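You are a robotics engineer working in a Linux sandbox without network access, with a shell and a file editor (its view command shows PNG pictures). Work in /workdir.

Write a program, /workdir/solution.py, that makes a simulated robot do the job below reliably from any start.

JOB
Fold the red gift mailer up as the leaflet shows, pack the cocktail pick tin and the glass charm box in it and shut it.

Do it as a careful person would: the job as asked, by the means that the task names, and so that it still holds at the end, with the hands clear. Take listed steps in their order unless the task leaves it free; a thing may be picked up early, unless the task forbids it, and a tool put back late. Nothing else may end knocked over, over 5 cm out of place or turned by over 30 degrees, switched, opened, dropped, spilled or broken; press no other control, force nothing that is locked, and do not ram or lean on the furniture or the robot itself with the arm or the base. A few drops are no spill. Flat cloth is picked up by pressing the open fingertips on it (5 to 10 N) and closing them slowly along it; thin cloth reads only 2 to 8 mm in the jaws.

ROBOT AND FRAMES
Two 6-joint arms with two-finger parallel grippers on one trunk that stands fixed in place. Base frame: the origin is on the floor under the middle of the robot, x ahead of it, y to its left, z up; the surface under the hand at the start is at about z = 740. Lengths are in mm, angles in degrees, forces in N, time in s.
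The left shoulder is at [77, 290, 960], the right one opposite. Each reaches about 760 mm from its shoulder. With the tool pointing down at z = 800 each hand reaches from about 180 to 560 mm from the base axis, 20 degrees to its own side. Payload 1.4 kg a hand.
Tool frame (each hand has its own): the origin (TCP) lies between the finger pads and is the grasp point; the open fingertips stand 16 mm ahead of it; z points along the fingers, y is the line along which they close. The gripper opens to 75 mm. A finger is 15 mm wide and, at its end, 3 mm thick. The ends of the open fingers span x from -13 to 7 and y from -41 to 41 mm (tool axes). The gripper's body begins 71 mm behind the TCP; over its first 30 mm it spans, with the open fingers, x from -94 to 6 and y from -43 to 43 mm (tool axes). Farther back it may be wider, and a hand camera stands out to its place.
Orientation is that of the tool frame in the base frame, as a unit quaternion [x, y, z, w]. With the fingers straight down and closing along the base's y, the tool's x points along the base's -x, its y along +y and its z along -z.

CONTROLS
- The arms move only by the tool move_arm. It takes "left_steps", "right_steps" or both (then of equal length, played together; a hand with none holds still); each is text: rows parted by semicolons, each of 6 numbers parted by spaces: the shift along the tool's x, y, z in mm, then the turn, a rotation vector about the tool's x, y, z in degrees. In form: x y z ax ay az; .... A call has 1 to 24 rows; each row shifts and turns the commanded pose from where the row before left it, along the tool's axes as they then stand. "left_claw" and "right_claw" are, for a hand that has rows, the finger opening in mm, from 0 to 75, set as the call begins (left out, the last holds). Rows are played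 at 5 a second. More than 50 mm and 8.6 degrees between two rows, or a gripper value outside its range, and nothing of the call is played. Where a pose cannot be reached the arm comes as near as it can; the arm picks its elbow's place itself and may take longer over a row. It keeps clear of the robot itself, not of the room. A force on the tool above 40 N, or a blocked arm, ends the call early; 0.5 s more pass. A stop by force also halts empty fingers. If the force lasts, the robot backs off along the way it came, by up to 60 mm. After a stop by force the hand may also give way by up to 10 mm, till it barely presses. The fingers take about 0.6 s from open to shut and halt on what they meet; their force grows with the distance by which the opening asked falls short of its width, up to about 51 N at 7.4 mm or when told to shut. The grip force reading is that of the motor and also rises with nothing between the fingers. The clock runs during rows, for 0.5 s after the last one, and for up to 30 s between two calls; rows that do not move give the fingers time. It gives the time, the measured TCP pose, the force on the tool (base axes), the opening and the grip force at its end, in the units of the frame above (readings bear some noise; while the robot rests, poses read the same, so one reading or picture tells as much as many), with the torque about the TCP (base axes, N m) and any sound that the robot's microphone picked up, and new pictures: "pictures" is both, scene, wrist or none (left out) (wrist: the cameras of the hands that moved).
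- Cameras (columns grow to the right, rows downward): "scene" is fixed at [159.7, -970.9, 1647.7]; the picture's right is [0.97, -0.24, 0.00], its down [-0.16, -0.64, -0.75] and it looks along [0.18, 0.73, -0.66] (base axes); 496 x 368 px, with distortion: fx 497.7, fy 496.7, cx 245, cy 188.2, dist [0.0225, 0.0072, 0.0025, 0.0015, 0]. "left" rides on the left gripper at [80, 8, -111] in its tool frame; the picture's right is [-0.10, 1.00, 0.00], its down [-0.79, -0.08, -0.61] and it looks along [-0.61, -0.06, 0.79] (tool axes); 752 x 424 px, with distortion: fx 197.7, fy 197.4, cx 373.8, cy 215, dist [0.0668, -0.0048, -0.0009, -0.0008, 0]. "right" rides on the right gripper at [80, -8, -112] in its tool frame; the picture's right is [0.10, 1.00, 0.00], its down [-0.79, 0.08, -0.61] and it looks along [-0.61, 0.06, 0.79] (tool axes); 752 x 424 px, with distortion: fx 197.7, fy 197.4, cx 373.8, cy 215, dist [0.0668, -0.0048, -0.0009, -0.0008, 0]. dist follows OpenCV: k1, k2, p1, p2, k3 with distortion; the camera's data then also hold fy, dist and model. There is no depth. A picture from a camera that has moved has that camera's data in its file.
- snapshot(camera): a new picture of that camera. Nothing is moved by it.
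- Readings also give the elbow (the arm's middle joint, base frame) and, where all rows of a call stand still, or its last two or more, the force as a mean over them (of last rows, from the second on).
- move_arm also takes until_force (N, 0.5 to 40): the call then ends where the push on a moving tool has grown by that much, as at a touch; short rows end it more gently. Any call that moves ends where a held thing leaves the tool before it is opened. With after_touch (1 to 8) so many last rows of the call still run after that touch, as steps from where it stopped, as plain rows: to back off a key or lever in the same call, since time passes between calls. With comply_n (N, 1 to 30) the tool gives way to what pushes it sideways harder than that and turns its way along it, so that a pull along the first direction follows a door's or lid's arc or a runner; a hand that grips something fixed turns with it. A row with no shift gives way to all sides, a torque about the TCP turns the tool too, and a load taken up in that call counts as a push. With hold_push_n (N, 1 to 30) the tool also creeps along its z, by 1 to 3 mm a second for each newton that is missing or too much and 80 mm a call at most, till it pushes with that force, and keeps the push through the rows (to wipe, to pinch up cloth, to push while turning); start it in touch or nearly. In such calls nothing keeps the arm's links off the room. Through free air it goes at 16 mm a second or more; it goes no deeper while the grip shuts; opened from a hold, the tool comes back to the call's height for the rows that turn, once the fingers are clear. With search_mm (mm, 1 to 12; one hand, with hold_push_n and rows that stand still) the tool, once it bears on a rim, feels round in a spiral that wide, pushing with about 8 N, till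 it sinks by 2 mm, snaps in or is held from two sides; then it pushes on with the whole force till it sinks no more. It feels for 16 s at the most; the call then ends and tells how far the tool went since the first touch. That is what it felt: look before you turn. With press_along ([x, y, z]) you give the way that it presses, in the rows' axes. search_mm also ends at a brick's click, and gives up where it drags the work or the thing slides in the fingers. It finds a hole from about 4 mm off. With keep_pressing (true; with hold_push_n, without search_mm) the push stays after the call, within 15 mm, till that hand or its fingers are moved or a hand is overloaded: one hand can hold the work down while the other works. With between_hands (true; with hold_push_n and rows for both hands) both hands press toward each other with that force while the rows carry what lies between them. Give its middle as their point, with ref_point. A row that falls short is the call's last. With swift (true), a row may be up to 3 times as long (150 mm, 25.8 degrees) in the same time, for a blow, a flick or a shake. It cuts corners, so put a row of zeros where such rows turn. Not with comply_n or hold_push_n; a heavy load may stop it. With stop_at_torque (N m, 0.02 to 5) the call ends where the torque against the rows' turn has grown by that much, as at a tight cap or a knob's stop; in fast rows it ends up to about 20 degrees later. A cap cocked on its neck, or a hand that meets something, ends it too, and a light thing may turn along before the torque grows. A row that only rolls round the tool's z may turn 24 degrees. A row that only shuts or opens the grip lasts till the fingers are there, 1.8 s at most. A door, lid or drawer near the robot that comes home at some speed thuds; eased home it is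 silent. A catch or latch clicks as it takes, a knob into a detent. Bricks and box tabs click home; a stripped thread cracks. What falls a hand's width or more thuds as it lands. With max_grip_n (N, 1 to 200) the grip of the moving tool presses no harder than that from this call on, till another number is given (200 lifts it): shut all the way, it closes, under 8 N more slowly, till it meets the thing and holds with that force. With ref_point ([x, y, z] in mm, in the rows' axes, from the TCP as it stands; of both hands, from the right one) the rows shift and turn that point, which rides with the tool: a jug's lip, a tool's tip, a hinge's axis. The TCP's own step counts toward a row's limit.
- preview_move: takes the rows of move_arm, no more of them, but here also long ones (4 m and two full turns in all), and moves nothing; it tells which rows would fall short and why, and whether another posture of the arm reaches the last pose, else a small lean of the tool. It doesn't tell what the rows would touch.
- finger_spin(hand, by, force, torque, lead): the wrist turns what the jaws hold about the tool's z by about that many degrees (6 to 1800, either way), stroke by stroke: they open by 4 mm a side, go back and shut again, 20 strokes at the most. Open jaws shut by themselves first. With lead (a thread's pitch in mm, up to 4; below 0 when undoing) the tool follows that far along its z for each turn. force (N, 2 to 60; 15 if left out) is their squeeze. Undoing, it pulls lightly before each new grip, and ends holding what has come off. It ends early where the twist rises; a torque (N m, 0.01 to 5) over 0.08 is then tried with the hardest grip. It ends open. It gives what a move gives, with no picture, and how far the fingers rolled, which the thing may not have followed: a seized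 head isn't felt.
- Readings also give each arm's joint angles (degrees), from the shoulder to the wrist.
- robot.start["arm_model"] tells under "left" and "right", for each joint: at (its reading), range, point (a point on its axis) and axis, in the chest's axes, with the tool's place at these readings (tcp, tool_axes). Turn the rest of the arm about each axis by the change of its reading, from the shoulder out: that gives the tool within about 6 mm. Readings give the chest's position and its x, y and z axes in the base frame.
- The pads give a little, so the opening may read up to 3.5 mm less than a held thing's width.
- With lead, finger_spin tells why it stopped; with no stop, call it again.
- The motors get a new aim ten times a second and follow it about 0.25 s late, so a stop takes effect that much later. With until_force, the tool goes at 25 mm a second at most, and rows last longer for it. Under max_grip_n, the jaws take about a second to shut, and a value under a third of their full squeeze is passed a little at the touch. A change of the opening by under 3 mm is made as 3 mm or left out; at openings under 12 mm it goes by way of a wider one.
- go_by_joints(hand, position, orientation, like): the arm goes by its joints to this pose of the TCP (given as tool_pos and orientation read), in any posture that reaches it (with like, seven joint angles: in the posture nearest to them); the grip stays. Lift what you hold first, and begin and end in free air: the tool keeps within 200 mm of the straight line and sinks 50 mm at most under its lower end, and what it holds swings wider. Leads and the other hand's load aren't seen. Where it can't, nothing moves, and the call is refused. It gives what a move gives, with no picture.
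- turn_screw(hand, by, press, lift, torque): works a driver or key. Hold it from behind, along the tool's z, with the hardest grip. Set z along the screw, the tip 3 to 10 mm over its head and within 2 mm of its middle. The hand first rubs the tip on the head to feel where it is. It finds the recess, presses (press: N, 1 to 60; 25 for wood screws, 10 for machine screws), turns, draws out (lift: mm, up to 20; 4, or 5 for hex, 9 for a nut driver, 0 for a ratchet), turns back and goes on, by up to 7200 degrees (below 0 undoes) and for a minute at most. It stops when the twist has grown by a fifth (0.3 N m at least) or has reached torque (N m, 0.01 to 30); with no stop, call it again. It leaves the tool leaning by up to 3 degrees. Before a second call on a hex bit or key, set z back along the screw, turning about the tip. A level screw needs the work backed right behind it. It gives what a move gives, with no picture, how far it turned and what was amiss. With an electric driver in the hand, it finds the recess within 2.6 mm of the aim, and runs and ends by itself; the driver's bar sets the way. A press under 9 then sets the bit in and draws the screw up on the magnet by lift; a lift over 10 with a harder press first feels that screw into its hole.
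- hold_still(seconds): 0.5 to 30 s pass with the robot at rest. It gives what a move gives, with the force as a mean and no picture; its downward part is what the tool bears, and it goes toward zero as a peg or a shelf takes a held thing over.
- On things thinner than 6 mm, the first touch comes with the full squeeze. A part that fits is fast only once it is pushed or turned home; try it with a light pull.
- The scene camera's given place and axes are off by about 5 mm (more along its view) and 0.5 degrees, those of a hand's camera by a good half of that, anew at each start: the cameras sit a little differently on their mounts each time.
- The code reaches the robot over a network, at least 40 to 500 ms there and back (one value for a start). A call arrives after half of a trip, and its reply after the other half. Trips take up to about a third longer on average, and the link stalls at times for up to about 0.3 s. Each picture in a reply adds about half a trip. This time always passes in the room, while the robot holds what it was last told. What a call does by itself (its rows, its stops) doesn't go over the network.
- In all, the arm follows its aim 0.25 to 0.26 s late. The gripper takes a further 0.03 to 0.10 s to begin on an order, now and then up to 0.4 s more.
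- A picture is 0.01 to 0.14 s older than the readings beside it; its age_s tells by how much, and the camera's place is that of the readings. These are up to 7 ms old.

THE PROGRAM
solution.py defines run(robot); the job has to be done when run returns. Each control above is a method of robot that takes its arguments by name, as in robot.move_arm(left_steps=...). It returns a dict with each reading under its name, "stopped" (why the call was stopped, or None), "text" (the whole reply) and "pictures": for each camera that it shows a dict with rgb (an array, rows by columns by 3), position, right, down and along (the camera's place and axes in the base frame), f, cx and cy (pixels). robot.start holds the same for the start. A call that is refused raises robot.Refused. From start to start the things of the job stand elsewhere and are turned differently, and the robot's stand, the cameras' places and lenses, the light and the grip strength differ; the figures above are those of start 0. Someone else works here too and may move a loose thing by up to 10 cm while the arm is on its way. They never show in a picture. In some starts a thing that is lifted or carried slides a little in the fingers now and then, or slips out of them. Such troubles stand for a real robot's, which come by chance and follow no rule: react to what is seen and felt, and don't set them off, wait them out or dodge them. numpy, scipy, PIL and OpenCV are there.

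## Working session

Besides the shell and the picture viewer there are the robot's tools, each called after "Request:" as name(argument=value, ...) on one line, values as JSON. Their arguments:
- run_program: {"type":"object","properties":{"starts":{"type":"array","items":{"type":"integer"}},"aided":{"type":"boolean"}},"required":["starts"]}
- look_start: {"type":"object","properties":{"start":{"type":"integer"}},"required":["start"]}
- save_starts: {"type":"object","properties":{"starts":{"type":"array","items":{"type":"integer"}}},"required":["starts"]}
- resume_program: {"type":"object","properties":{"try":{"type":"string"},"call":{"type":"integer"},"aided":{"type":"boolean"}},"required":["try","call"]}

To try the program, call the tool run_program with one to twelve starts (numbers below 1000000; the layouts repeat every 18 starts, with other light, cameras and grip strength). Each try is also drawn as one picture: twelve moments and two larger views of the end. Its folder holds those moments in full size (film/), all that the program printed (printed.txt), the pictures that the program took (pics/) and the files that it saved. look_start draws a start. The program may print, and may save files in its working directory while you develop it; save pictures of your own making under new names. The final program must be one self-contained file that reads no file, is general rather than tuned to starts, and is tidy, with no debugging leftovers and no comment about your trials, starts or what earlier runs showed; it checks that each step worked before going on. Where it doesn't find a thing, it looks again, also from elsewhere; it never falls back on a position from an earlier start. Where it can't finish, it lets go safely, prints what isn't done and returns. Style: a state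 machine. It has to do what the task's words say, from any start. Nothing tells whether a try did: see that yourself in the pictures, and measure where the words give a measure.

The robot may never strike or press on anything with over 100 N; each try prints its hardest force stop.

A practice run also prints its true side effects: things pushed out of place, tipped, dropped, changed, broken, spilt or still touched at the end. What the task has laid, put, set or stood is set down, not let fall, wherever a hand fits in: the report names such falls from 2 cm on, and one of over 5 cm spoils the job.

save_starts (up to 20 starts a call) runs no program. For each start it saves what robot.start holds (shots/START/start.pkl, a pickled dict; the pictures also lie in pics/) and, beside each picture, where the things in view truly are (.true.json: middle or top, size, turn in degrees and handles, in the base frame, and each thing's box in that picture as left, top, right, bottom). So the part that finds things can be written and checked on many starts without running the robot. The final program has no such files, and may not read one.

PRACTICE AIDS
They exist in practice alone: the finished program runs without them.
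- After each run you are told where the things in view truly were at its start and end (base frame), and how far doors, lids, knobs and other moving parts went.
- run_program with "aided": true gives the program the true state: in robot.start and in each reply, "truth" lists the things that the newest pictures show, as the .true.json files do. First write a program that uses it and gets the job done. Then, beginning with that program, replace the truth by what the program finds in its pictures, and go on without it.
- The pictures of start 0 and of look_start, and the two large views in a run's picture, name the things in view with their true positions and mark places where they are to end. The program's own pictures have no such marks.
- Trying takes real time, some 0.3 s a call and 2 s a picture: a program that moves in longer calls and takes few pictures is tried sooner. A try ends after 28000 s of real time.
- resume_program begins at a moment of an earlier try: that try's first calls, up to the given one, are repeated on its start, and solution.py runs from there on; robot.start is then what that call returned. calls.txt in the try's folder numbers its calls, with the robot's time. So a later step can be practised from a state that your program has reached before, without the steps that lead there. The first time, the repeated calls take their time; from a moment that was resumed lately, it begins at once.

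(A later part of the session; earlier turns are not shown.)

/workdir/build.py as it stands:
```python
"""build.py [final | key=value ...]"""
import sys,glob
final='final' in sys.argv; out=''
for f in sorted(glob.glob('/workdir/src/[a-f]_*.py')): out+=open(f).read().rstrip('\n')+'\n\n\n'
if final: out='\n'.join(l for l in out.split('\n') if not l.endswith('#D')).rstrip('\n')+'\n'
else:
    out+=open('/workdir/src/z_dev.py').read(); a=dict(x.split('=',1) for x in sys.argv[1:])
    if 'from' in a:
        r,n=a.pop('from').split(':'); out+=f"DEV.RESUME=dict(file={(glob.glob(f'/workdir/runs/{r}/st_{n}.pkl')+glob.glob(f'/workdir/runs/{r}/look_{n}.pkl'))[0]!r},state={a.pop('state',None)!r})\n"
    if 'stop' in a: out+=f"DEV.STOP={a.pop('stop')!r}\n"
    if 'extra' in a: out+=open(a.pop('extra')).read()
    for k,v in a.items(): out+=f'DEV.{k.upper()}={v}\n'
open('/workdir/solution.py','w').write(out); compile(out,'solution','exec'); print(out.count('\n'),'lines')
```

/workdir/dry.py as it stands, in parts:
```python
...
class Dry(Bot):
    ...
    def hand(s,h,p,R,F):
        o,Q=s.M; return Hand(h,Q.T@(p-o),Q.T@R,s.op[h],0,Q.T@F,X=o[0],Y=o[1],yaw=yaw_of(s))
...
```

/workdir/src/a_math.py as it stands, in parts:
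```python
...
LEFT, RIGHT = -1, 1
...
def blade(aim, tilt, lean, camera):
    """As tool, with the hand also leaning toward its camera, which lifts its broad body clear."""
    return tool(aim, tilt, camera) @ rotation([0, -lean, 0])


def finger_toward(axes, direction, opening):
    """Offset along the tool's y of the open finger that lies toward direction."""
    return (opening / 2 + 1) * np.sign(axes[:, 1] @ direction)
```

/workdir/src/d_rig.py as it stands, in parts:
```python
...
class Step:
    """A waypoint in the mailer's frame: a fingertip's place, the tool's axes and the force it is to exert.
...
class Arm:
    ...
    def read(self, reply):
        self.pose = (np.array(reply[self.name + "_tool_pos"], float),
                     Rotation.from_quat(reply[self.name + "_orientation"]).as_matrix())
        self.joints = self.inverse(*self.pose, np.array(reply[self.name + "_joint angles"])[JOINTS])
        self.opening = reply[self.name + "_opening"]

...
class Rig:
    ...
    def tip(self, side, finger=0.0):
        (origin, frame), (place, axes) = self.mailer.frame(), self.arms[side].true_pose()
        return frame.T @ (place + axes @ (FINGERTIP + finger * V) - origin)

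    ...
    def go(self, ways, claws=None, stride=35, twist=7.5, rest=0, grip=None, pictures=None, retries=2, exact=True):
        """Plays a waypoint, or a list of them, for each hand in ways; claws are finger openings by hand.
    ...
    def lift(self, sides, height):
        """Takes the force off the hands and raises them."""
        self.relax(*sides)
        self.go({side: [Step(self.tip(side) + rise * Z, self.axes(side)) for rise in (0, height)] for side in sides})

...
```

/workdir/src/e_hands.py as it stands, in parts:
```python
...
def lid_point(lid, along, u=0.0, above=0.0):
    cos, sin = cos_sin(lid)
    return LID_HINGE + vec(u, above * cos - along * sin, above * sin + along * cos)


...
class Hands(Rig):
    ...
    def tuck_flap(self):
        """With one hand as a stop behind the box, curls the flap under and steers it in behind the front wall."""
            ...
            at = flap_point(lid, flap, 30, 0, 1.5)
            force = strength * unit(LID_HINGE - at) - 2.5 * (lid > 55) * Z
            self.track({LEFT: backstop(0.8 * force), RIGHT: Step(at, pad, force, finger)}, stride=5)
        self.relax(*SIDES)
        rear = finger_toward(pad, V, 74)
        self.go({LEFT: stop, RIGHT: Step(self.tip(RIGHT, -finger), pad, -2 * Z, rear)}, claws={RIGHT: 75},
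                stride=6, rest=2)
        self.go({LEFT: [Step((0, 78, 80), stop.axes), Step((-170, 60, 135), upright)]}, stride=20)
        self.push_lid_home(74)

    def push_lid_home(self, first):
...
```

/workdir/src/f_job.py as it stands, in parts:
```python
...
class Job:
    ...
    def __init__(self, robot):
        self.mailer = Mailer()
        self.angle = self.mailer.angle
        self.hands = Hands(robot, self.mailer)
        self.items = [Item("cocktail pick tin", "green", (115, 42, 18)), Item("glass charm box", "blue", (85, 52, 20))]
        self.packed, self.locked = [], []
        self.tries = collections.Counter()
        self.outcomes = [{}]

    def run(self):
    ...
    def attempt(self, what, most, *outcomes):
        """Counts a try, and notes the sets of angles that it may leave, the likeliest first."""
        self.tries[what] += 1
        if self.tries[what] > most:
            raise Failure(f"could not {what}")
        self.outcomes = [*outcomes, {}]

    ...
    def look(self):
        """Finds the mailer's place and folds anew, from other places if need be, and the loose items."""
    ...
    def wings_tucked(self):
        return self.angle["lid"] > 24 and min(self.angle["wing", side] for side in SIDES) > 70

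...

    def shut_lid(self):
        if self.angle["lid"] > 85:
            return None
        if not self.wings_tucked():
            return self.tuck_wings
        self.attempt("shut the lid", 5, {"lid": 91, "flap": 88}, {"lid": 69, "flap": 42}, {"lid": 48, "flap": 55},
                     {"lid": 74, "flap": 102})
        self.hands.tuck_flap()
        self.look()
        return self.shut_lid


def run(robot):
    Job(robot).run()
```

```bash
cd /workdir && python3 - <<'E'
import re
p='src/e_hands.py'; s=open(p).read()
old=s[s.index("        self.push_lid_home(74)\n"):]
new='''        return self.push_lid_home(74)

    def push_lid_home(self, first, approach=()):
        """Lowers the lid with the rear fingertip of the open right hand. Tells whether it was felt to come home."""
        axes = blade(90, 10, 25, 0)
        rear = finger_toward(axes, V, 74)
        self.go({RIGHT: [Step(at, axes, finger=rear) for at in approach]
                 + [Step(lid_point(lid, 74, 4, 3), axes, -5 * Z, rear) for lid in np.linspace(first, 89, 3)]},
                stride=10 if approach else 6, rest=1)
        if 62 < self.tip(RIGHT, rear)[2] < 74:
            for force in (10, 18):
                self.go({RIGHT: Step(self.tip(RIGHT), axes, -force * Z)}, rest=2)
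        home = self.tip(RIGHT, rear)[2] < 69
        self.lift([RIGHT], 70)
        return home
'''
s=s.replace(old,new); open(p,'w').write(s)
p='src/f_job.py'; s=open(p).read()
old=s[s.index("    def shut_lid(self):"):s.index("def run(robot):")]
new='''    def shut_lid(self):
        shut = {"lid": 91, "flap": 88}
        if self.angle["lid"] > 79 and self.pressed_home:
            return None
        if not self.wings_tucked():
            return self.tuck_wings
        self.pressed_home = False
        if self.angle["lid"] > 70 and self.angle["flap"] > 80:
            self.attempt("press the lid home", 3, shut)
            self.pressed_home = self.hands.push_lid_home(self.angle["lid"], [(120, -15, 140), (4, -15, 115)])
        else:
            self.attempt("shut the lid", 5, shut, {"lid": 69, "flap": 42}, {"lid": 48, "flap": 55},
                         {"lid": 74, "flap": 102})
            self.pressed_home = self.hands.tuck_flap()
        self.look()
        return self.shut_lid


'''
s=s.replace(old,new).replace("        self.packed, self.locked = [], []\n","        self.packed, self.locked, self.pressed_home = [], [], False\n"); open(p,'w').write(s)
E
python3 build.py && cat t24.py | head -60; cat s.sh r.sh o.sh
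```

```text
1868 lines
exec(open('dry2.py').read())
d=Dry(); m=d.mailer; m.place=vec(278,0,-90); d.stand_by()
d.stage(lambda:[d.tour(s) for s in SIDES],head=99)
d.stage(d.flick_up_lid,1,3,dict(bw=30,l=2))
d.stage(lambda:d.drag(vec(350,0,-90)),1,1)
d.stage(lambda:d.crease_back_wall(150),1,1,dict(bw=90,l=4))
d.stage(lambda:d.drag(vec(392,0,-90)),1,1)
d.stage(lambda:(d.rock_back(),d.card(base=25,bw=70),d.raise_front_wall()),1,1,dict(fw=46,bw=67))
d.stage(d.crease_front_wall,2,3,dict(fw=84))
for s in (1,-1): d.stage(lambda:d.fold_back_ear(s),1,1,{'lr'[s>0]+'be':80,'bw':69})
for s in (1,-1): d.stage(lambda:d.fold_front_ear(s),1,2,{'lr'[s>0]+'fe':86})
for s in (1,-1): d.stage(lambda:(d.reach_under_side(s),d.crease_outer_wall(s)),4,2,{'lr'[s>0]+'ow':22})
for s in (1,-1):
    k='lr'[s>0]
    for ow in (50,20):
        d.card(**{k+'ow':ow,k+'wt':38,k+'iw':66}); d.stage(lambda:(d.hold_by_front_wall(-s,d.pinch_front_wall(-s)),d.roll_curled_wall(s),d.seat_inner_wall(s),d.release_front_wall(-s)),6,0,label='curl')
    d.card(**{k+'ow':22,k+'wt':0,k+'iw':0})
    d.stage(lambda:(d.hold_by_front_wall(-s,d.pinch_front_wall(-s)),d.push_back_wall(s,(108,86,104) if s<0 else (56,70,82,93,78)),d.roll_inner_wall(s),d.seat_inner_wall(s),d.release_front_wall(-s)),10,3,{k+'ow':90,k+'wt':90,k+'iw':90,'bw':88,'fw':90,k+'be':90,k+'fe':90})
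    d.stage(lambda:d.press_rim(s),99,0)
for it,v,fl in ((Item('t','g',(115,42,18)),12,2.5),(Item('b','b',(85,52,20)),8,20.5)):
    it.place=vec(400,350 if v==12 else -350,90); d.width=it.size[1]; d.stage(lambda:d.stow(it,v,fl),99,0); d.width=None
d.stage(d.crack_flap,1,1,dict(tf=13))
d.stage(d.tuck_wings,1,1,dict(l=50,tf=19,llw=88,rlw=88))
d.stage(d.tuck_flap,1,1,dict(l=90,tf=90))
# s.sh RUNGLOB : states, looks, troubles
for d in runs/$1*; do echo "#### $d"; grep -E '===|LOOK|item|OVERR|>>|Trace|Error' $d/out.txt | sed 's/ real=[0-9]*//' | cut -c1-${2:-200}; done
# r.sh RUN FROM TO : call lines
awk -v a=$2 -v b=$3 '{n=($1=="===")?$2:$1; if (n ~ /^[0-9]+$/) c=n+0; if (c>=a && c<=b) print}' runs/$1*/out.txt | cut -c1-${4:-220}
d=$(ls -d runs/* | sort | tail -1); echo $d; cut -c1-${1:-250} $d/out.txt
```

Request:
run_program(starts=[18,19,20,21,22,23,24,25,26,27,28,29], aided=true)

```text
start 18: the program ran to its end; ended at 1102 s after 519 calls; force stops 0; side effects: none; picture: runs/087_start18/film.png
truly, at the start (base frame, mm): red gift mailer middle [328.0, -20.0, 741.0], turned -52.0 degrees; cocktail pick tin middle [361.0, 320.0, 749.0], turned -172.0 degrees; red gift mailer inside top [331.0, -18.0, 743.0], turned -52.0 degrees; glass charm box middle [355.0, -288.0, 750.0], turned -124.0 degrees; red gift mailer left back ear middle [324.0, 124.0, 741.0], turned to 0.0 degrees (shut 90.0, open 0.0); red gift mailer right front ear middle [331.0, -164.0, 741.0], turned to -0.0 degrees (shut 90.0, open 0.0); red gift mailer front wall middle [259.0, -75.0, 741.0], turned to 0.0 degrees (shut 90.0, open 0.0); red gift mailer left outer wall middle [250.0, 78.0, 741.0], turned to -0.0 degrees (shut 90.0, open 0.0); red gift mailer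 left wall top middle [228.0, 105.0, 741.0], turned to 0.0 degrees (shut 90.0, open 0.0); red gift mailer right outer wall middle [405.0, -118.0, 741.0], turned to -0.0 degrees (shut 90.0, open 0.0); red gift mailer back wall middle [397.0, 35.0, 741.0], turned to -0.0 degrees (shut 90.0, open 0.0); red gift mailer left lid wing middle [399.0, 171.0, 741.0], turned to 0.0 degrees (shut 90.0, open 0.0); red gift mailer left inner wall middle [207.0, 132.0, 741.0], turned to 0.0 degrees (shut 90.0, open 0.0); red gift mailer right wall top middle [427.0, -145.0, 741.0], turned to 0.0 degrees (shut 90.0, open 0.0); red gift mailer lid middle [464.0, 88.0, 741.0], turned to -0.0 degrees (shut 90.0, open 0.0); red gift mailer right inner wall middle [448.0, -172.0, 741.0], turned to 0.0 degrees (shut 90.0, open 0.0)
truly, at the end (base frame, mm): red gift mailer middle [385.0, -60.0, 742.0], turned -110.0 degrees; cocktail pick tin middle [413.0, -69.0, 752.0], turned 69.0 degrees; red gift mailer inside top [389.0, -62.0, 743.0], turned -110.0 degrees; glass charm box middle [412.0, -72.0, 771.0], turned -110.0 degrees; red gift mailer right lid wing middle [369.0, -159.0, 848.0], turned to 45.4 degrees (shut 90.0, open 0.0); red gift mailer right wall top middle [354.0, -145.0, 804.0], turned to 94.8 degrees (shut 90.0, open 0.0); red gift mailer right outer wall middle [353.0, -148.0, 773.0], turned to 89.6 degrees (shut 90.0, open 0.0); red gift mailer right inner wall middle [355.0, -141.0, 773.0], turned to 84.5 degrees (shut 90.0, open 0.0); red gift mailer left lid wing middle [437.0, 25.0, 848.0], turned to 46.4 degrees (shut 90.0, open 0.0); red gift mailer tuck flap middle [370.0, -55.0, 910.0], turned to 54.4 degrees (shut 90.0, open 0.0); red gift mailer lid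 middle [417.0, -72.0, 855.0], turned to 24.5 degrees (shut 90.0, open 0.0); red gift mailer left wall top middle [416.0, 24.0, 804.0], turned to 94.9 degrees (shut 90.0, open 0.0); red gift mailer left front ear middle [387.0, 35.0, 772.0], turned to 89.5 degrees (shut 90.0, open 0.0); red gift mailer left outer wall middle [418.0, 28.0, 773.0], turned to 89.6 degrees (shut 90.0, open 0.0); red gift mailer left inner wall middle [415.0, 21.0, 773.0], turned to 84.5 degrees (shut 90.0, open 0.0); red gift mailer back wall middle [438.0, -80.0, 773.0], turned to 89.8 degrees (shut 90.0, open 0.0)
truly, parts that move: red gift mailer left back ear turns from 90 (shut) to 0 (open) degrees: 0 at the start, -16.9 to 153.2 on the way, 89.5 at the end; red gift mailer right front ear turns from 90 (shut) to 0 (open) degrees: -0 at the start, -13.4 to 148.9 on the way, 89.5 at the end; red gift mailer front wall turns from 90 (shut) to 0 (open) degrees: 0 at the start, 0 to 141.4 on the way, 89.7 at the end; red gift mailer left outer wall turns from 90 (shut) to 0 (open) degrees: -0 at the start, -0.4 to 90.4 on the way, 89.6 at the end; red gift mailer left wall top turns from 90 (shut) to 0 (open) degrees: 0 at the start, -0.3 to 99.4 on the way, 94.9 at the end; red gift mailer right outer wall turns from 90 (shut) to 0 (open) degrees: -0 at the start, -0 to 90.4 on the way, 89.6 at the end; red gift mailer back wall turns from 90 (shut) to 0 (open) degrees: -0 at the start, -0 to 143.7 on the way, 89.8 at the end; red gift mailer left lid wing turns from 90 (shut) to 0 (open) degrees: 0 at the start, -1.4 to 88.6 on the way, 46.4 at the end
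shut_lid: a pose is out of reach
Not done: could not shut the lid (state shut_lid; the steps after it are not done either).

start 19: the program ran to its end; ended at 948 s after 417 calls; force stops 0; side effects: none; picture: runs/087_start19/film.png
truly, at the start (base frame, mm): red gift mailer middle [310.0, 40.0, 741.0], turned -70.0 degrees; cocktail pick tin middle [410.0, 389.0, 749.0], turned 1.0 degrees; red gift mailer inside top [314.0, 41.0, 743.0], turned -70.0 degrees; glass charm box middle [392.0, -275.0, 750.0], turned -96.0 degrees; red gift mailer left back ear middle [352.0, 178.0, 741.0], turned to 0.0 degrees (shut 90.0, open 0.0); red gift mailer left wall top middle [255.0, 190.0, 741.0], turned to 0.0 degrees (shut 90.0, open 0.0); red gift mailer left inner wall middle [244.0, 222.0, 741.0], turned to 0.0 degrees (shut 90.0, open 0.0); red gift mailer left outer wall middle [267.0, 157.0, 741.0], turned to -0.0 degrees (shut 90.0, open 0.0); red gift mailer right front ear middle [268.0, -98.0, 741.0], turned to -0.0 degrees (shut 90.0, open 0.0); red gift mailer left lid wing middle [438.0, 199.0, 741.0], turned to 0.0 degrees (shut 90.0, open 0.0); red gift mailer right outer wall middle [353.0, -77.0, 741.0], turned to -0.0 degrees (shut 90.0, open 0.0); red gift mailer front wall middle [228.0, 10.0, 741.0], turned to 0.0 degrees (shut 90.0, open 0.0); red gift mailer right wall top middle [365.0, -110.0, 741.0], turned to 0.0 degrees (shut 90.0, open 0.0); red gift mailer right inner wall middle [377.0, -142.0, 741.0], turned to 0.0 degrees (shut 90.0, open 0.0); red gift mailer back wall middle [393.0, 70.0, 741.0], turned to -0.0 degrees (shut 90.0, open 0.0); red gift mailer left front ear middle [189.0, 118.0, 741.0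], turned to -0.0 degrees (shut 90.0, open 0.0)
truly, at the end (base frame, mm): red gift mailer left wall top middle [407.0, 96.0, 805.0], turned to 79.3 degrees (shut 90.0, open 0.0); red gift mailer right wall top middle [405.0, -84.0, 805.0], turned to 81.6 degrees (shut 90.0, open 0.0); red gift mailer left outer wall middle [407.0, 100.0, 773.0], turned to 89.7 degrees (shut 90.0, open 0.0); red gift mailer left inner wall middle [407.0, 92.0, 775.0], turned to 100.0 degrees (shut 90.0, open 0.0); red gift mailer left lid wing middle [409.0, 88.0, 779.0], turned to 89.0 degrees (shut 90.0, open 0.0); red gift mailer right outer wall middle [405.0, -87.0, 773.0], turned to 89.6 degrees (shut 90.0, open 0.0); red gift mailer right inner wall middle [406.0, -80.0, 775.0], turned to 97.7 degrees (shut 90.0, open 0.0); red gift mailer lid middle [407.0, 6.0, 802.0], turned to 91.5 degrees (shut 90.0, open 0.0); red gift mailer front wall middle [350.0, 7.0, 773.0], turned to 89.2 degrees (shut 90.0, open 0.0); red gift mailer back wall middle [462.0, 5.0, 773.0], turned to 90.9 degrees (shut 90.0, open 0.0); mailer leaflet middle [733.0, 78.0, 873.0], turned -111.0 degrees
truly, parts that move: red gift mailer left back ear turns from 90 (shut) to 0 (open) degrees: 0 at the start, -22.5 to 152.3 on the way, 89.5 at the end; red gift mailer left wall top turns from 90 (shut) to 0 (open) degrees: 0 at the start, -0.3 to 99.4 on the way, 79.3 at the end; red gift mailer left inner wall turns from 90 (shut) to 0 (open) degrees: 0 at the start, 0 to 110.3 on the way, 100 at the end; red gift mailer left outer wall turns from 90 (shut) to 0 (open) degrees: -0 at the start, -1.2 to 90.4 on the way, 89.7 at the end; red gift mailer right front ear turns from 90 (shut) to 0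 (open) degrees: -0 at the start, -13.8 to 149 on the way, 89.5 at the end; red gift mailer left lid wing turns from 90 (shut) to 0 (open) degrees: 0 at the start, -1.4 to 89 on the way, 89 at the end; red gift mailer right outer wall turns from 90 (shut) to 0 (open) degrees: -0 at the start, -0 to 90.4 on the way, 89.6 at the end; red gift mailer front wall turns from 90 (shut) to 0 (open) degrees: 0 at the start, 0 to 141.5 on the way, 89.2 at the end
The mailer is folded, packed and shut.

start 20: the program ran to its end; ended at 828 s after 373 calls; force stops 1, the hardest at 52 N; side effects: none; picture: runs/087_start20/film.png
truly, at the start (base frame, mm): red gift mailer middle [342.0, 15.0, 741.0], turned -93.0 degrees; cocktail pick tin middle [411.0, 360.0, 749.0], turned 155.0 degrees; red gift mailer inside top [346.0, 14.0, 743.0], turned -93.0 degrees; glass charm box middle [402.0, -323.0, 750.0], turned 70.0 degrees; red gift mailer left outer wall middle [349.0, 139.0, 741.0], turned to -0.0 degrees (shut 90.0, open 0.0); red gift mailer left front ear middle [262.0, 134.0, 741.0], turned to -0.0 degrees (shut 90.0, open 0.0); red gift mailer left wall top middle [351.0, 174.0, 741.0], turned to 0.0 degrees (shut 90.0, open 0.0); red gift mailer left inner wall middle [353.0, 208.0, 741.0], turned to 0.0 degrees (shut 90.0, open 0.0); red gift mailer left back ear middle [435.0, 125.0, 741.0], turned to 0.0 degrees (shut 90.0, open 0.0); red gift mailer right outer wall middle [336.0, -110.0, 741.0], turned to -0.0 degrees (shut 90.0, open 0.0); red gift mailer front wall middle [255.0, 19.0, 741.0], turned to 0.0 degrees (shut 90.0, open 0.0); red gift mailer right wall top middle [334.0, -145.0, 741.0], turned to 0.0 degrees (shut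 90.0, open 0.0); red gift mailer right front ear middle [250.0, -96.0, 741.0], turned to -0.0 degrees (shut 90.0, open 0.0); red gift mailer right inner wall middle [332.0, -179.0, 741.0], turned to 0.0 degrees (shut 90.0, open 0.0); red gift mailer right back ear middle [423.0, -105.0, 741.0], turned to 0.0 degrees (shut 90.0, open 0.0); red gift mailer back wall middle [431.0, 10.0, 741.0], turned to -0.0 degrees (shut 90.0, open 0.0)
truly, at the end (base frame, mm): red gift mailer middle [390.0, -17.0, 741.0], turned -91.0 degrees; cocktail pick tin middle [411.0, 360.0, 749.0], turned 155.0 degrees; red gift mailer inside top [394.0, -17.0, 743.0], turned -91.0 degrees; glass charm box middle [381.0, -353.0, 750.0], turned 88.0 degrees; red gift mailer left lid wing middle [449.0, 87.0, 860.0], turned to 0.8 degrees (shut 90.0, open 0.0); red gift mailer right lid wing middle [445.0, -123.0, 860.0], turned to 1.3 degrees (shut 90.0, open 0.0); red gift mailer left wall top middle [392.0, 73.0, 805.0], turned to 85.4 degrees (shut 90.0, open 0.0); red gift mailer right wall top middle [389.0, -107.0, 805.0], turned to 81.4 degrees (shut 90.0, open 0.0); red gift mailer left outer wall middle [392.0, 77.0, 773.0], turned to 89.6 degrees (shut 90.0, open 0.0); red gift mailer left inner wall middle [391.0, 70.0, 774.0], turned to 93.9 degrees (shut 90.0, open 0.0); red gift mailer right outer wall middle [389.0, -110.0, 773.0], turned to 89.6 degrees (shut 90.0, open 0.0); red gift mailer left back ear middle [423.0, 73.0, 772.0], turned to 89.5 degrees (shut 90.0, open 0.0); red gift mailer right inner wall middle [389.0, -103.0, 775.0], turned to 97.9 degrees (shut 90.0, open 0.0); red gift mailer tuck flap middle [448.0, -18.0, 942.0], turned to 0.1 degrees (shut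 90.0, open 0.0); red gift mailer lid middle [447.0, -18.0, 859.0], turned to 0.4 degrees (shut 90.0, open 0.0); red gift mailer front wall middle [333.0, -16.0, 773.0], turned to 89.4 degrees (shut 90.0, open 0.0)
truly, parts that move: red gift mailer left outer wall turns from 90 (shut) to 0 (open) degrees: -0 at the start, -2.7 to 90.4 on the way, 89.6 at the end; red gift mailer left front ear turns from 90 (shut) to 0 (open) degrees: -0 at the start, -12.6 to 149 on the way, 89.5 at the end; red gift mailer left wall top turns from 90 (shut) to 0 (open) degrees: 0 at the start, -0.2 to 99.5 on the way, 85.4 at the end; red gift mailer left inner wall turns from 90 (shut) to 0 (open) degrees: 0 at the start, 0 to 110.1 on the way, 93.9 at the end; red gift mailer left back ear turns from 90 (shut) to 0 (open) degrees: 0 at the start, -15 to 152.1 on the way, 89.5 at the end; red gift mailer right outer wall turns from 90 (shut) to 0 (open) degrees: -0 at the start, -1.1 to 90.4 on the way, 89.6 at the end; red gift mailer front wall turns from 90 (shut) to 0 (open) degrees: 0 at the start, 0 to 141 on the way, 89.4 at the end; red gift mailer right wall top turns from 90 (shut) to 0 (open) degrees: 0 at the start, -0.2 to 98 on the way, 81.4 at the end
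lock_side_walls: a pose was out of reach
withdrawing: stopped in row 2 (left hand): the force on the tool passed its limit at 52 N (the readings are from after the stop); the commanded pose is now the measured one
Not done: could not lock the left inner wall (state lock_side_walls; the steps after it are not done either).

start 21: the program ran to its end; ended at 891 s after 407 calls; force stops 0; side effects: none; picture: runs/087_start21/film.png
truly, at the start (base frame, mm): red gift mailer middle [371.0, 92.0, 741.0], turned -125.0 degrees; cocktail pick tin middle [424.0, 456.0, 749.0], turned -92.0 degrees; red gift mailer inside top [374.0, 90.0, 743.0], turned -125.0 degrees; glass charm box middle [438.0, -262.0, 750.0], turned -17.0 degrees; door lever middle [39.0, 722.0, 1021.0], turned to -0.0 degrees (shut 0.0, open 40.0); red gift mailer right inner wall middle [260.0, -67.0, 741.0], turned to 0.0 degrees (shut 90.0, open 0.0); red gift mailer right lid wing middle [454.0, -95.0, 741.0], turned to 0.0 degrees (shut 90.0, open 0.0); red gift mailer left front ear middle [366.0, 236.0, 741.0], turned to -0.0 degrees (shut 90.0, open 0.0); red gift mailer right back ear middle [376.0, -52.0, 741.0], turned to 0.0 degrees (shut 90.0, open 0.0); red gift mailer right wall top middle [280.0, -39.0, 741.0], turned to 0.0 degrees (shut 90.0, open 0.0); red gift mailer left inner wall middle [482.0, 251.0, 741.0], turned to 0.0 degrees (shut 90.0, open 0.0); red gift mailer right outer wall middle [300.0, -11.0, 741.0], turned to -0.0 degrees (shut 90.0, open 0.0)
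truly, at the end (base frame, mm): red gift mailer middle [406.0, 10.0, 741.0], turned -89.0 degrees; cocktail pick tin middle [450.0, 500.0, 749.0], turned -87.0 degrees; red gift mailer inside top [410.0, 10.0, 743.0], turned -89.0 degrees; glass charm box middle [410.0, -341.0, 750.0], turned 89.0 degrees; red gift mailer right lid wing middle [466.0, -95.0, 860.0], turned to 1.4 degrees (shut 90.0, open 0.0); red gift mailer left lid wing middle [465.0, 116.0, 860.0], turned to -1.4 degrees (shut 90.0, open 0.0); red gift mailer right wall top middle [407.0, -80.0, 805.0], turned to 79.2 degrees (shut 90.0, open 0.0); red gift mailer left wall top middle [405.0, 100.0, 805.0], turned to 80.2 degrees (shut 90.0, open 0.0); red gift mailer right outer wall middle [407.0, -83.0, 773.0], turned to 89.6 degrees (shut 90.0, open 0.0); red gift mailer left outer wall middle [405.0, 104.0, 773.0], turned to 89.6 degrees (shut 90.0, open 0.0); red gift mailer right inner wall middle [407.0, -76.0, 775.0], turned to 100.1 degrees (shut 90.0, open 0.0); red gift mailer left inner wall middle [405.0, 97.0, 775.0], turned to 99.1 degrees (shut 90.0, open 0.0); red gift mailer tuck flap middle [469.0, 11.0, 942.0], turned to -0.2 degrees (shut 90.0, open 0.0); red gift mailer lid middle [466.0, 11.0, 859.0], turned to -1.4 degrees (shut 90.0, open 0.0); red gift mailer front wall middle [349.0, 10.0, 773.0], turned to 89.0 degrees (shut 90.0, open 0.0); red gift mailer back wall middle [463.0, 11.0, 773.0], turned to 89.1 degrees (shut 90.0, open 0.0)
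truly, parts that move: door lever turns from 0 (shut) to 40 (open) degrees: -0 at the start, -0 to -0 on the way, -0 at the end; red gift mailer right inner wall turns from 90 (shut) to 0 (open) degrees: 0 at the start, 0 to 108.2 on the way, 100.1 at the end; red gift mailer right lid wing turns from 90 (shut) to 0 (open) degrees: 0 at the start, -0.1 to 7 on the way, 1.4 at the end; red gift mailer left front ear turns from 90 (shut) to 0 (open) degrees: -0 at the start, -14.2 to 148.7 on the way, 89.5 at the end; red gift mailer right back ear turns from 90 (shut) to 0 (open) degrees: 0 at the start, -19.1 to 155.4 on the way, 89.5 at the end; red gift mailer right wall top turns from 90 (shut) to 0 (open) degrees: 0 at the start, -0.3 to 99 on the way, 79.2 at the end; red gift mailer left inner wall turns from 90 (shut) to 0 (open) degrees: 0 at the start, 0 to 108.5 on the way, 99.1 at the end; red gift mailer right outer wall turns from 90 (shut) to 0 (open) degrees: -0 at the start, -0.5 to 90.4 on the way, 89.6 at the end
pack: the fingers missed the cocktail pick tin
pack: a pose is out of reach
pack: a pose is out of reach
pack: a pose is out of reach
pack: a pose is out of reach
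Not done: could not pack the cocktail pick tin (state pack; the steps after it are not done either).

start 22: the program ran to its end; ended at 973 s after 421 calls; force stops 0; side effects: none; picture: runs/087_start22/film.png
truly, at the start (base frame, mm): red gift mailer middle [353.0, -81.0, 741.0], turned -123.0 degrees; cocktail pick tin middle [463.0, 204.0, 749.0], turned -164.0 degrees; red gift mailer inside top [356.0, -83.0, 743.0], turned -123.0 degrees; glass charm box middle [432.0, -363.0, 750.0], turned 69.0 degrees; red gift mailer right back ear middle [364.0, -225.0, 741.0], turned to 0.0 degrees (shut 90.0, open 0.0); red gift mailer right lid wing middle [444.0, -264.0, 741.0], turned to 0.0 degrees (shut 90.0, open 0.0); red gift mailer front wall middle [279.0, -34.0, 741.0], turned to 0.0 degrees (shut 90.0, open 0.0); red gift mailer left front ear middle [342.0, 62.0, 741.0], turned to -0.0 degrees (shut 90.0, open 0.0); red gift mailer right outer wall middle [286.0, -187.0, 741.0], turned to -0.0 degrees (shut 90.0, open 0.0); red gift mailer right wall top middle [267.0, -216.0, 741.0], turned to 0.0 degrees (shut 90.0, open 0.0); red gift mailer right inner wall middle [248.0, -245.0, 741.0], turned to 0.0 degrees (shut 90.0, open 0.0); red gift mailer back wall middle [427.0, -129.0, 741.0], turned to -0.0 degrees (shut 90.0, open 0.0); red gift mailer lid middle [500.0, -175.0, 741.0], turned to -0.0 degrees (shut 90.0, open 0.0); red gift mailer left outer wall middle [420.0, 24.0, 741.0], turned to -0.0 degrees (shut 90.0, open 0.0); red gift mailer left wall top middle [439.0, 53.0, 741.0], turned to 0.0 degrees (shut 90.0, open 0.0); red gift mailer right front ear middle [218.0, -131.0, 741.0], turned to -0.0 degrees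 (shut 90.0, open 0.0)
truly, at the end (base frame, mm): red gift mailer left wall top middle [403.0, 89.0, 805.0], turned to 79.7 degrees (shut 90.0, open 0.0); red gift mailer right wall top middle [392.0, -91.0, 805.0], turned to 79.6 degrees (shut 90.0, open 0.0); red gift mailer left outer wall middle [403.0, 92.0, 773.0], turned to 89.6 degrees (shut 90.0, open 0.0); red gift mailer left inner wall middle [403.0, 85.0, 775.0], turned to 99.5 degrees (shut 90.0, open 0.0); red gift mailer right outer wall middle [392.0, -94.0, 773.0], turned to 89.6 degrees (shut 90.0, open 0.0); red gift mailer right inner wall middle [392.0, -87.0, 775.0], turned to 99.6 degrees (shut 90.0, open 0.0); red gift mailer right lid wing middle [394.0, -83.0, 779.0], turned to 89.0 degrees (shut 90.0, open 0.0); red gift mailer lid middle [398.0, -1.0, 802.0], turned to 91.5 degrees (shut 90.0, open 0.0); red gift mailer front wall middle [341.0, 2.0, 773.0], turned to 89.3 degrees (shut 90.0, open 0.0); mailer leaflet middle [730.0, 40.0, 873.0], turned -74.0 degrees
truly, parts that move: red gift mailer right back ear turns from 90 (shut) to 0 (open) degrees: 0 at the start, -17.7 to 149.8 on the way, 89.5 at the end; red gift mailer right lid wing turns from 90 (shut) to 0 (open) degrees: 0 at the start, -0.3 to 89 on the way, 89 at the end; red gift mailer front wall turns from 90 (shut) to 0 (open) degrees: 0 at the start, 0 to 138.1 on the way, 89.3 at the end; red gift mailer left front ear turns from 90 (shut) to 0 (open) degrees: -0 at the start, -6.5 to 149.1 on the way, 89.5 at the end; red gift mailer right outer wall turns from 90 (shut) to 0 (open) degrees: -0 at the start, -1.6 to 90.4 on the way, 89.6 at the end; red gift mailer right wall top turns from 90 (shut) to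 0 (open) degrees: 0 at the start, -0.5 to 98.7 on the way, 79.6 at the end; red gift mailer right inner wall turns from 90 (shut) to 0 (open) degrees: 0 at the start, 0 to 109.2 on the way, 99.6 at the end; red gift mailer back wall turns from 90 (shut) to 0 (open) degrees: -0 at the start, -0 to 144 on the way, 91.2 at the end
The mailer is folded, packed and shut.

start 23: the program ran to its end; ended at 923 s after 423 calls; force stops 0; side effects: none; picture: runs/087_start23/film.png
truly, at the start (base frame, mm): red gift mailer middle [307.0, 21.0, 741.0], turned -86.0 degrees; cocktail pick tin middle [403.0, 249.0, 749.0], turned 23.0 degrees; red gift mailer inside top [311.0, 21.0, 743.0], turned -86.0 degrees; glass charm box middle [314.0, -351.0, 750.0], turned -1.0 degrees; red gift mailer left back ear middle [385.0, 142.0, 741.0], turned to 0.0 degrees (shut 90.0, open 0.0); red gift mailer left wall top middle [296.0, 180.0, 741.0], turned to 0.0 degrees (shut 90.0, open 0.0); red gift mailer left outer wall middle [298.0, 146.0, 741.0], turned to -0.0 degrees (shut 90.0, open 0.0); red gift mailer left inner wall middle [293.0, 215.0, 741.0], turned to 0.0 degrees (shut 90.0, open 0.0); red gift mailer left lid wing middle [474.0, 138.0, 741.0], turned to 0.0 degrees (shut 90.0, open 0.0); red gift mailer left front ear middle [212.0, 130.0, 741.0], turned to -0.0 degrees (shut 90.0, open 0.0); red gift mailer back wall middle [395.0, 27.0, 741.0], turned to -0.0 degrees (shut 90.0, open 0.0); red gift mailer right inner wall middle [321.0, -173.0, 741.0], turned to 0.0 degrees (shut 90.0, open 0.0); red gift mailer right wall top middle [318.0, -138.0, 741.0], turned to 0.0 degrees (shut 90.0, open 0.0); red gift mailer right outer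 wall middle [316.0, -104.0, 741.0], turned to -0.0 degrees (shut 90.0, open 0.0); red gift mailer lid middle [481.0, 33.0, 741.0], turned to -0.0 degrees (shut 90.0, open 0.0); red gift mailer right front ear middle [229.0, -100.0, 741.0], turned to -0.0 degrees (shut 90.0, open 0.0)
truly, at the end (base frame, mm): red gift mailer left wall top middle [420.0, 102.0, 805.0], turned to 80.9 degrees (shut 90.0, open 0.0); red gift mailer right wall top middle [416.0, -78.0, 805.0], turned to 78.9 degrees (shut 90.0, open 0.0); red gift mailer left outer wall middle [420.0, 106.0, 773.0], turned to 89.6 degrees (shut 90.0, open 0.0); red gift mailer left inner wall middle [420.0, 99.0, 775.0], turned to 98.3 degrees (shut 90.0, open 0.0); red gift mailer right outer wall middle [416.0, -81.0, 773.0], turned to 89.7 degrees (shut 90.0, open 0.0); red gift mailer right inner wall middle [416.0, -74.0, 775.0], turned to 100.3 degrees (shut 90.0, open 0.0); red gift mailer right lid wing middle [417.0, -70.0, 779.0], turned to 89.0 degrees (shut 90.0, open 0.0); red gift mailer lid middle [419.0, 12.0, 802.0], turned to 91.5 degrees (shut 90.0, open 0.0); red gift mailer front wall middle [361.0, 14.0, 773.0], turned to 89.3 degrees (shut 90.0, open 0.0); red gift mailer back wall middle [474.0, 11.0, 773.0], turned to 90.9 degrees (shut 90.0, open 0.0); mailer leaflet middle [701.0, -190.0, 873.0], turned -93.0 degrees
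truly, parts that move: red gift mailer left back ear turns from 90 (shut) to 0 (open) degrees: 0 at the start, -13 to 154 on the way, 89.5 at the end; red gift mailer left wall top turns from 90 (shut) to 0 (open) degrees: 0 at the start, -0.3 to 99.5 on the way, 80.9 at the end; red gift mailer left outer wall turns from 90 (shut) to 0 (open) degrees: -0 at the start, -0.8 to 90.4 on the way, 89.6 at the end; red gift mailer left inner wall turns from 90 (shut) to 0 (open) degrees: 0 at the start, 0 to 103.7 on the way, 98.3 at the end; red gift mailer left lid wing turns from 90 (shut) to 0 (open) degrees: 0 at the start, -1.4 to 89.6 on the way, 89 at the end; red gift mailer left front ear turns from 90 (shut) to 0 (open) degrees: -0 at the start, -5.9 to 149.1 on the way, 89.5 at the end; red gift mailer back wall turns from 90 (shut) to 0 (open) degrees: -0 at the start, -0 to 142.3 on the way, 90.9 at the end; red gift mailer right inner wall turns from 90 (shut) to 0 (open) degrees: 0 at the start, -0.2 to 109 on the way, 100.3 at the end
The mailer is folded, packed and shut.

start 24: the program ran to its end; ended at 973 s after 453 calls; force stops 0; side effects: none; picture: runs/087_start24/film.png
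truly, at the start (base frame, mm): red gift mailer middle [286.0, -88.0, 741.0], turned -60.0 degrees; cocktail pick tin middle [405.0, 275.0, 749.0], turned -53.0 degrees; red gift mailer inside top [289.0, -86.0, 743.0], turned -60.0 degrees; glass charm box middle [350.0, -388.0, 750.0], turned -126.0 degrees; red gift mailer left back ear middle [305.0, 55.0, 741.0], turned to 0.0 degrees (shut 90.0, open 0.0); red gift mailer right front ear middle [267.0, -231.0, 741.0], turned to -0.0 degrees (shut 90.0, open 0.0); red gift mailer left outer wall middle [224.0, 21.0, 741.0], turned to -0.0 degrees (shut 90.0, open 0.0); red gift mailer left wall top middle [207.0, 51.0, 741.0], turned to 0.0 degrees (shut 90.0, open 0.0); red gift mailer right wall top middle [365.0, -227.0, 741.0], turned to 0.0 degrees (shut 90.0, open 0.0); red gift mailer right outer wall middle [347.0, -197.0, 741.0], turned to -0.0 degrees (shut 90.0, open 0.0); red gift mailer left inner wall middle [190.0, 81.0, 741.0], turned to 0.0 degrees (shut 90.0, open 0.0); red gift mailer right inner wall middle [381.0, -257.0, 741.0], turned to 0.0 degrees (shut 90.0, open 0.0); red gift mailer left lid wing middle [386.0, 90.0, 741.0], turned to 0.0 degrees (shut 90.0, open 0.0); red gift mailer back wall middle [363.0, -45.0, 741.0], turned to -0.0 degrees (shut 90.0, open 0.0); red gift mailer left front ear middle [154.0, -31.0, 741.0], turned to -0.0 degrees (shut 90.0, open 0.0); red gift mailer front wall middle [210.0, -131.0, 741.0], turned to 0.0 degrees (shut 90.0, open 0.0)
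truly, at the end (base frame, mm): red gift mailer left wall top middle [409.0, 79.0, 805.0], turned to 82.5 degrees (shut 90.0, open 0.0); red gift mailer right wall top middle [401.0, -101.0, 805.0], turned to 80.6 degrees (shut 90.0, open 0.0); red gift mailer left outer wall middle [409.0, 83.0, 773.0], turned to 89.6 degrees (shut 90.0, open 0.0); red gift mailer right outer wall middle [401.0, -104.0, 773.0], turned to 89.6 degrees (shut 90.0, open 0.0); red gift mailer left inner wall middle [409.0, 75.0, 774.0], turned to 96.8 degrees (shut 90.0, open 0.0); red gift mailer right inner wall middle [401.0, -97.0, 775.0], turned to 98.7 degrees (shut 90.0, open 0.0); red gift mailer right lid wing middle [403.0, -93.0, 779.0], turned to 89.0 degrees (shut 90.0, open 0.0); red gift mailer lid middle [405.0, -11.0, 802.0], turned to 91.5 degrees (shut 90.0, open 0.0); red gift mailer front wall middle [348.0, -8.0, 773.0], turned to 89.2 degrees (shut 90.0, open 0.0); mailer leaflet middle [731.0, -81.0, 873.0], turned -83.0 degrees
truly, parts that move: red gift mailer left back ear turns from 90 (shut) to 0 (open) degrees: 0 at the start, -14.9 to 154.8 on the way, 89.5 at the end; red gift mailer right front ear turns from 90 (shut) to 0 (open) degrees: -0 at the start, -13.1 to 149.5 on the way, 89.5 at the end; red gift mailer left outer wall turns from 90 (shut) to 0 (open) degrees: -0 at the start, -0.6 to 90.4 on the way, 89.6 at the end; red gift mailer left wall top turns from 90 (shut) to 0 (open) degrees: 0 at the start, -0.3 to 99.4 on the way, 82.5 at the end; red gift mailer right wall top turns from 90 (shut) to 0 (open) degrees: 0 at the start, -0.4 to 97.8 on the way, 80.6 at the end; red gift mailer right outer wall turns from 90 (shut) to 0 (open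) degrees: -0 at the start, -2.6 to 90.4 on the way, 89.6 at the end; red gift mailer left inner wall turns from 90 (shut) to 0 (open) degrees: 0 at the start, 0 to 109.9 on the way, 96.8 at the end; red gift mailer right inner wall turns from 90 (shut) to 0 (open) degrees: 0 at the start, 0 to 111.4 on the way, 98.7 at the end
The mailer is folded, packed and shut.

start 25: the program ran to its end; ended at 1045 s after 461 calls; force stops 0; side effects: none; picture: runs/087_start25/film.png
truly, at the start (base frame, mm): red gift mailer middle [379.0, 107.0, 741.0], turned -51.0 degrees; cocktail pick tin middle [495.0, 467.0, 749.0], turned 14.0 degrees; red gift mailer inside top [382.0, 110.0, 743.0], turned -51.0 degrees; glass charm box middle [486.0, -268.0, 750.0], turned -95.0 degrees; red gift mailer right front ear middle [383.0, -36.0, 741.0], turned to -0.0 degrees (shut 90.0, open 0.0); red gift mailer front wall middle [310.0, 52.0, 741.0], turned to 0.0 degrees (shut 90.0, open 0.0); red gift mailer right outer wall middle [457.0, 10.0, 741.0], turned to -0.0 degrees (shut 90.0, open 0.0); red gift mailer left front ear middle [239.0, 143.0, 741.0], turned to -0.0 degrees (shut 90.0, open 0.0); red gift mailer right wall top middle [479.0, -17.0, 741.0], turned to 0.0 degrees (shut 90.0, open 0.0); red gift mailer right inner wall middle [500.0, -44.0, 741.0], turned to 0.0 degrees (shut 90.0, open 0.0); red gift mailer left outer wall middle [300.0, 205.0, 741.0], turned to -0.0 degrees (shut 90.0, open 0.0); red gift mailer right back ear middle [518.0, 72.0, 741.0], turned to 0.0 degrees (shut 90.0, open 0.0); red gift mailer left inner wall middle [257.0, 259.0, 741.0], turned to 0.0 degrees (shut 90.0, open 0.0); red gift mailer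 back wall middle [447.0, 163.0, 741.0], turned to -0.0 degrees (shut 90.0, open 0.0); red gift mailer left wall top middle [278.0, 232.0, 741.0], turned to 0.0 degrees (shut 90.0, open 0.0); red gift mailer left lid wing middle [449.0, 299.0, 741.0], turned to 0.0 degrees (shut 90.0, open 0.0)
truly, at the end (base frame, mm): red gift mailer middle [409.0, 5.0, 741.0], turned -91.0 degrees; cocktail pick tin middle [424.0, 3.0, 752.0], turned -91.0 degrees; red gift mailer inside top [413.0, 5.0, 743.0], turned -91.0 degrees; glass charm box middle [396.0, -355.0, 750.0], turned -89.0 degrees; red gift mailer left lid wing middle [469.0, 110.0, 860.0], turned to 2.1 degrees (shut 90.0, open 0.0); red gift mailer right lid wing middle [466.0, -101.0, 860.0], turned to 1.2 degrees (shut 90.0, open 0.0); red gift mailer left wall top middle [410.0, 95.0, 805.0], turned to 79.4 degrees (shut 90.0, open 0.0); red gift mailer right wall top middle [408.0, -85.0, 805.0], turned to 80.5 degrees (shut 90.0, open 0.0); red gift mailer left outer wall middle [411.0, 99.0, 773.0], turned to 89.6 degrees (shut 90.0, open 0.0); red gift mailer left inner wall middle [410.0, 92.0, 775.0], turned to 99.8 degrees (shut 90.0, open 0.0); red gift mailer right outer wall middle [408.0, -88.0, 773.0], turned to 89.6 degrees (shut 90.0, open 0.0); red gift mailer tuck flap middle [471.0, 4.0, 942.0], turned to -0.1 degrees (shut 90.0, open 0.0); red gift mailer right inner wall middle [408.0, -81.0, 775.0], turned to 98.8 degrees (shut 90.0, open 0.0); red gift mailer lid middle [468.0, 4.0, 859.0], turned to -1.3 degrees (shut 90.0, open 0.0); red gift mailer front wall middle [353.0, 6.0, 773.0], turned to 89.7 degrees (shut 90.0, open 0.0); red gift mailer back wall middle [466.0, 4.0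, 773.0], turned to 89.2 degrees (shut 90.0, open 0.0)
truly, parts that move: red gift mailer right front ear turns from 90 (shut) to 0 (open) degrees: -0 at the start, -13.1 to 148 on the way, 89.5 at the end; red gift mailer front wall turns from 90 (shut) to 0 (open) degrees: 0 at the start, 0 to 141.2 on the way, 89.7 at the end; red gift mailer right outer wall turns from 90 (shut) to 0 (open) degrees: -0 at the start, -0.8 to 90.4 on the way, 89.6 at the end; red gift mailer left front ear turns from 90 (shut) to 0 (open) degrees: -0 at the start, -13.1 to 149.5 on the way, 89.5 at the end; red gift mailer right wall top turns from 90 (shut) to 0 (open) degrees: 0 at the start, -0.4 to 98.6 on the way, 80.5 at the end; red gift mailer right inner wall turns from 90 (shut) to 0 (open) degrees: 0 at the start, 0 to 110.5 on the way, 98.8 at the end; red gift mailer left outer wall turns from 90 (shut) to 0 (open) degrees: -0 at the start, -0 to 90.4 on the way, 89.6 at the end; red gift mailer right back ear turns from 90 (shut) to 0 (open) degrees: 0 at the start, -9.9 to 154.4 on the way, 89.5 at the end
pack: a pose is out of reach
pack: a pose is out of reach
pack: a pose is out of reach
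pack: a pose is out of reach
pack: a pose is out of reach
pack: a pose is out of reach
pack: a pose is out of reach
pack: a pose is out of reach
pack: a pose is out of reach
pack: a pose is out of reach
pack: a pose is out of reach
pack: a pose is out of reach
pack: a pose is out of reach
Not done: could not get on after repeated troubles (state pack; the steps after it are not done either).

start 26: the program ran to its end; ended at 945 s after 405 calls; force stops 0; side effects: none; picture: runs/087_start26/film.png
truly, at the start (base frame, mm): red gift mailer middle [391.0, 191.0, 741.0], turned -121.0 degrees; cocktail pick tin middle [486.0, 500.0, 749.0], turned -88.0 degrees; red gift mailer inside top [394.0, 189.0, 743.0], turned -121.0 degrees; glass charm box middle [456.0, -222.0, 750.0], turned 85.0 degrees; red gift mailer left front ear middle [375.0, 335.0, 741.0], turned to -0.0 degrees (shut 90.0, open 0.0); red gift mailer left inner wall middle [490.0, 358.0, 741.0], turned to 0.0 degrees (shut 90.0, open 0.0); red gift mailer left wall top middle [473.0, 329.0, 741.0], turned to 0.0 degrees (shut 90.0, open 0.0); red gift mailer front wall middle [315.0, 237.0, 741.0], turned to 0.0 degrees (shut 90.0, open 0.0); door middle [-200.0, 772.0, 999.0], turned to 0.0 degrees (shut 0.0, open 100.0)
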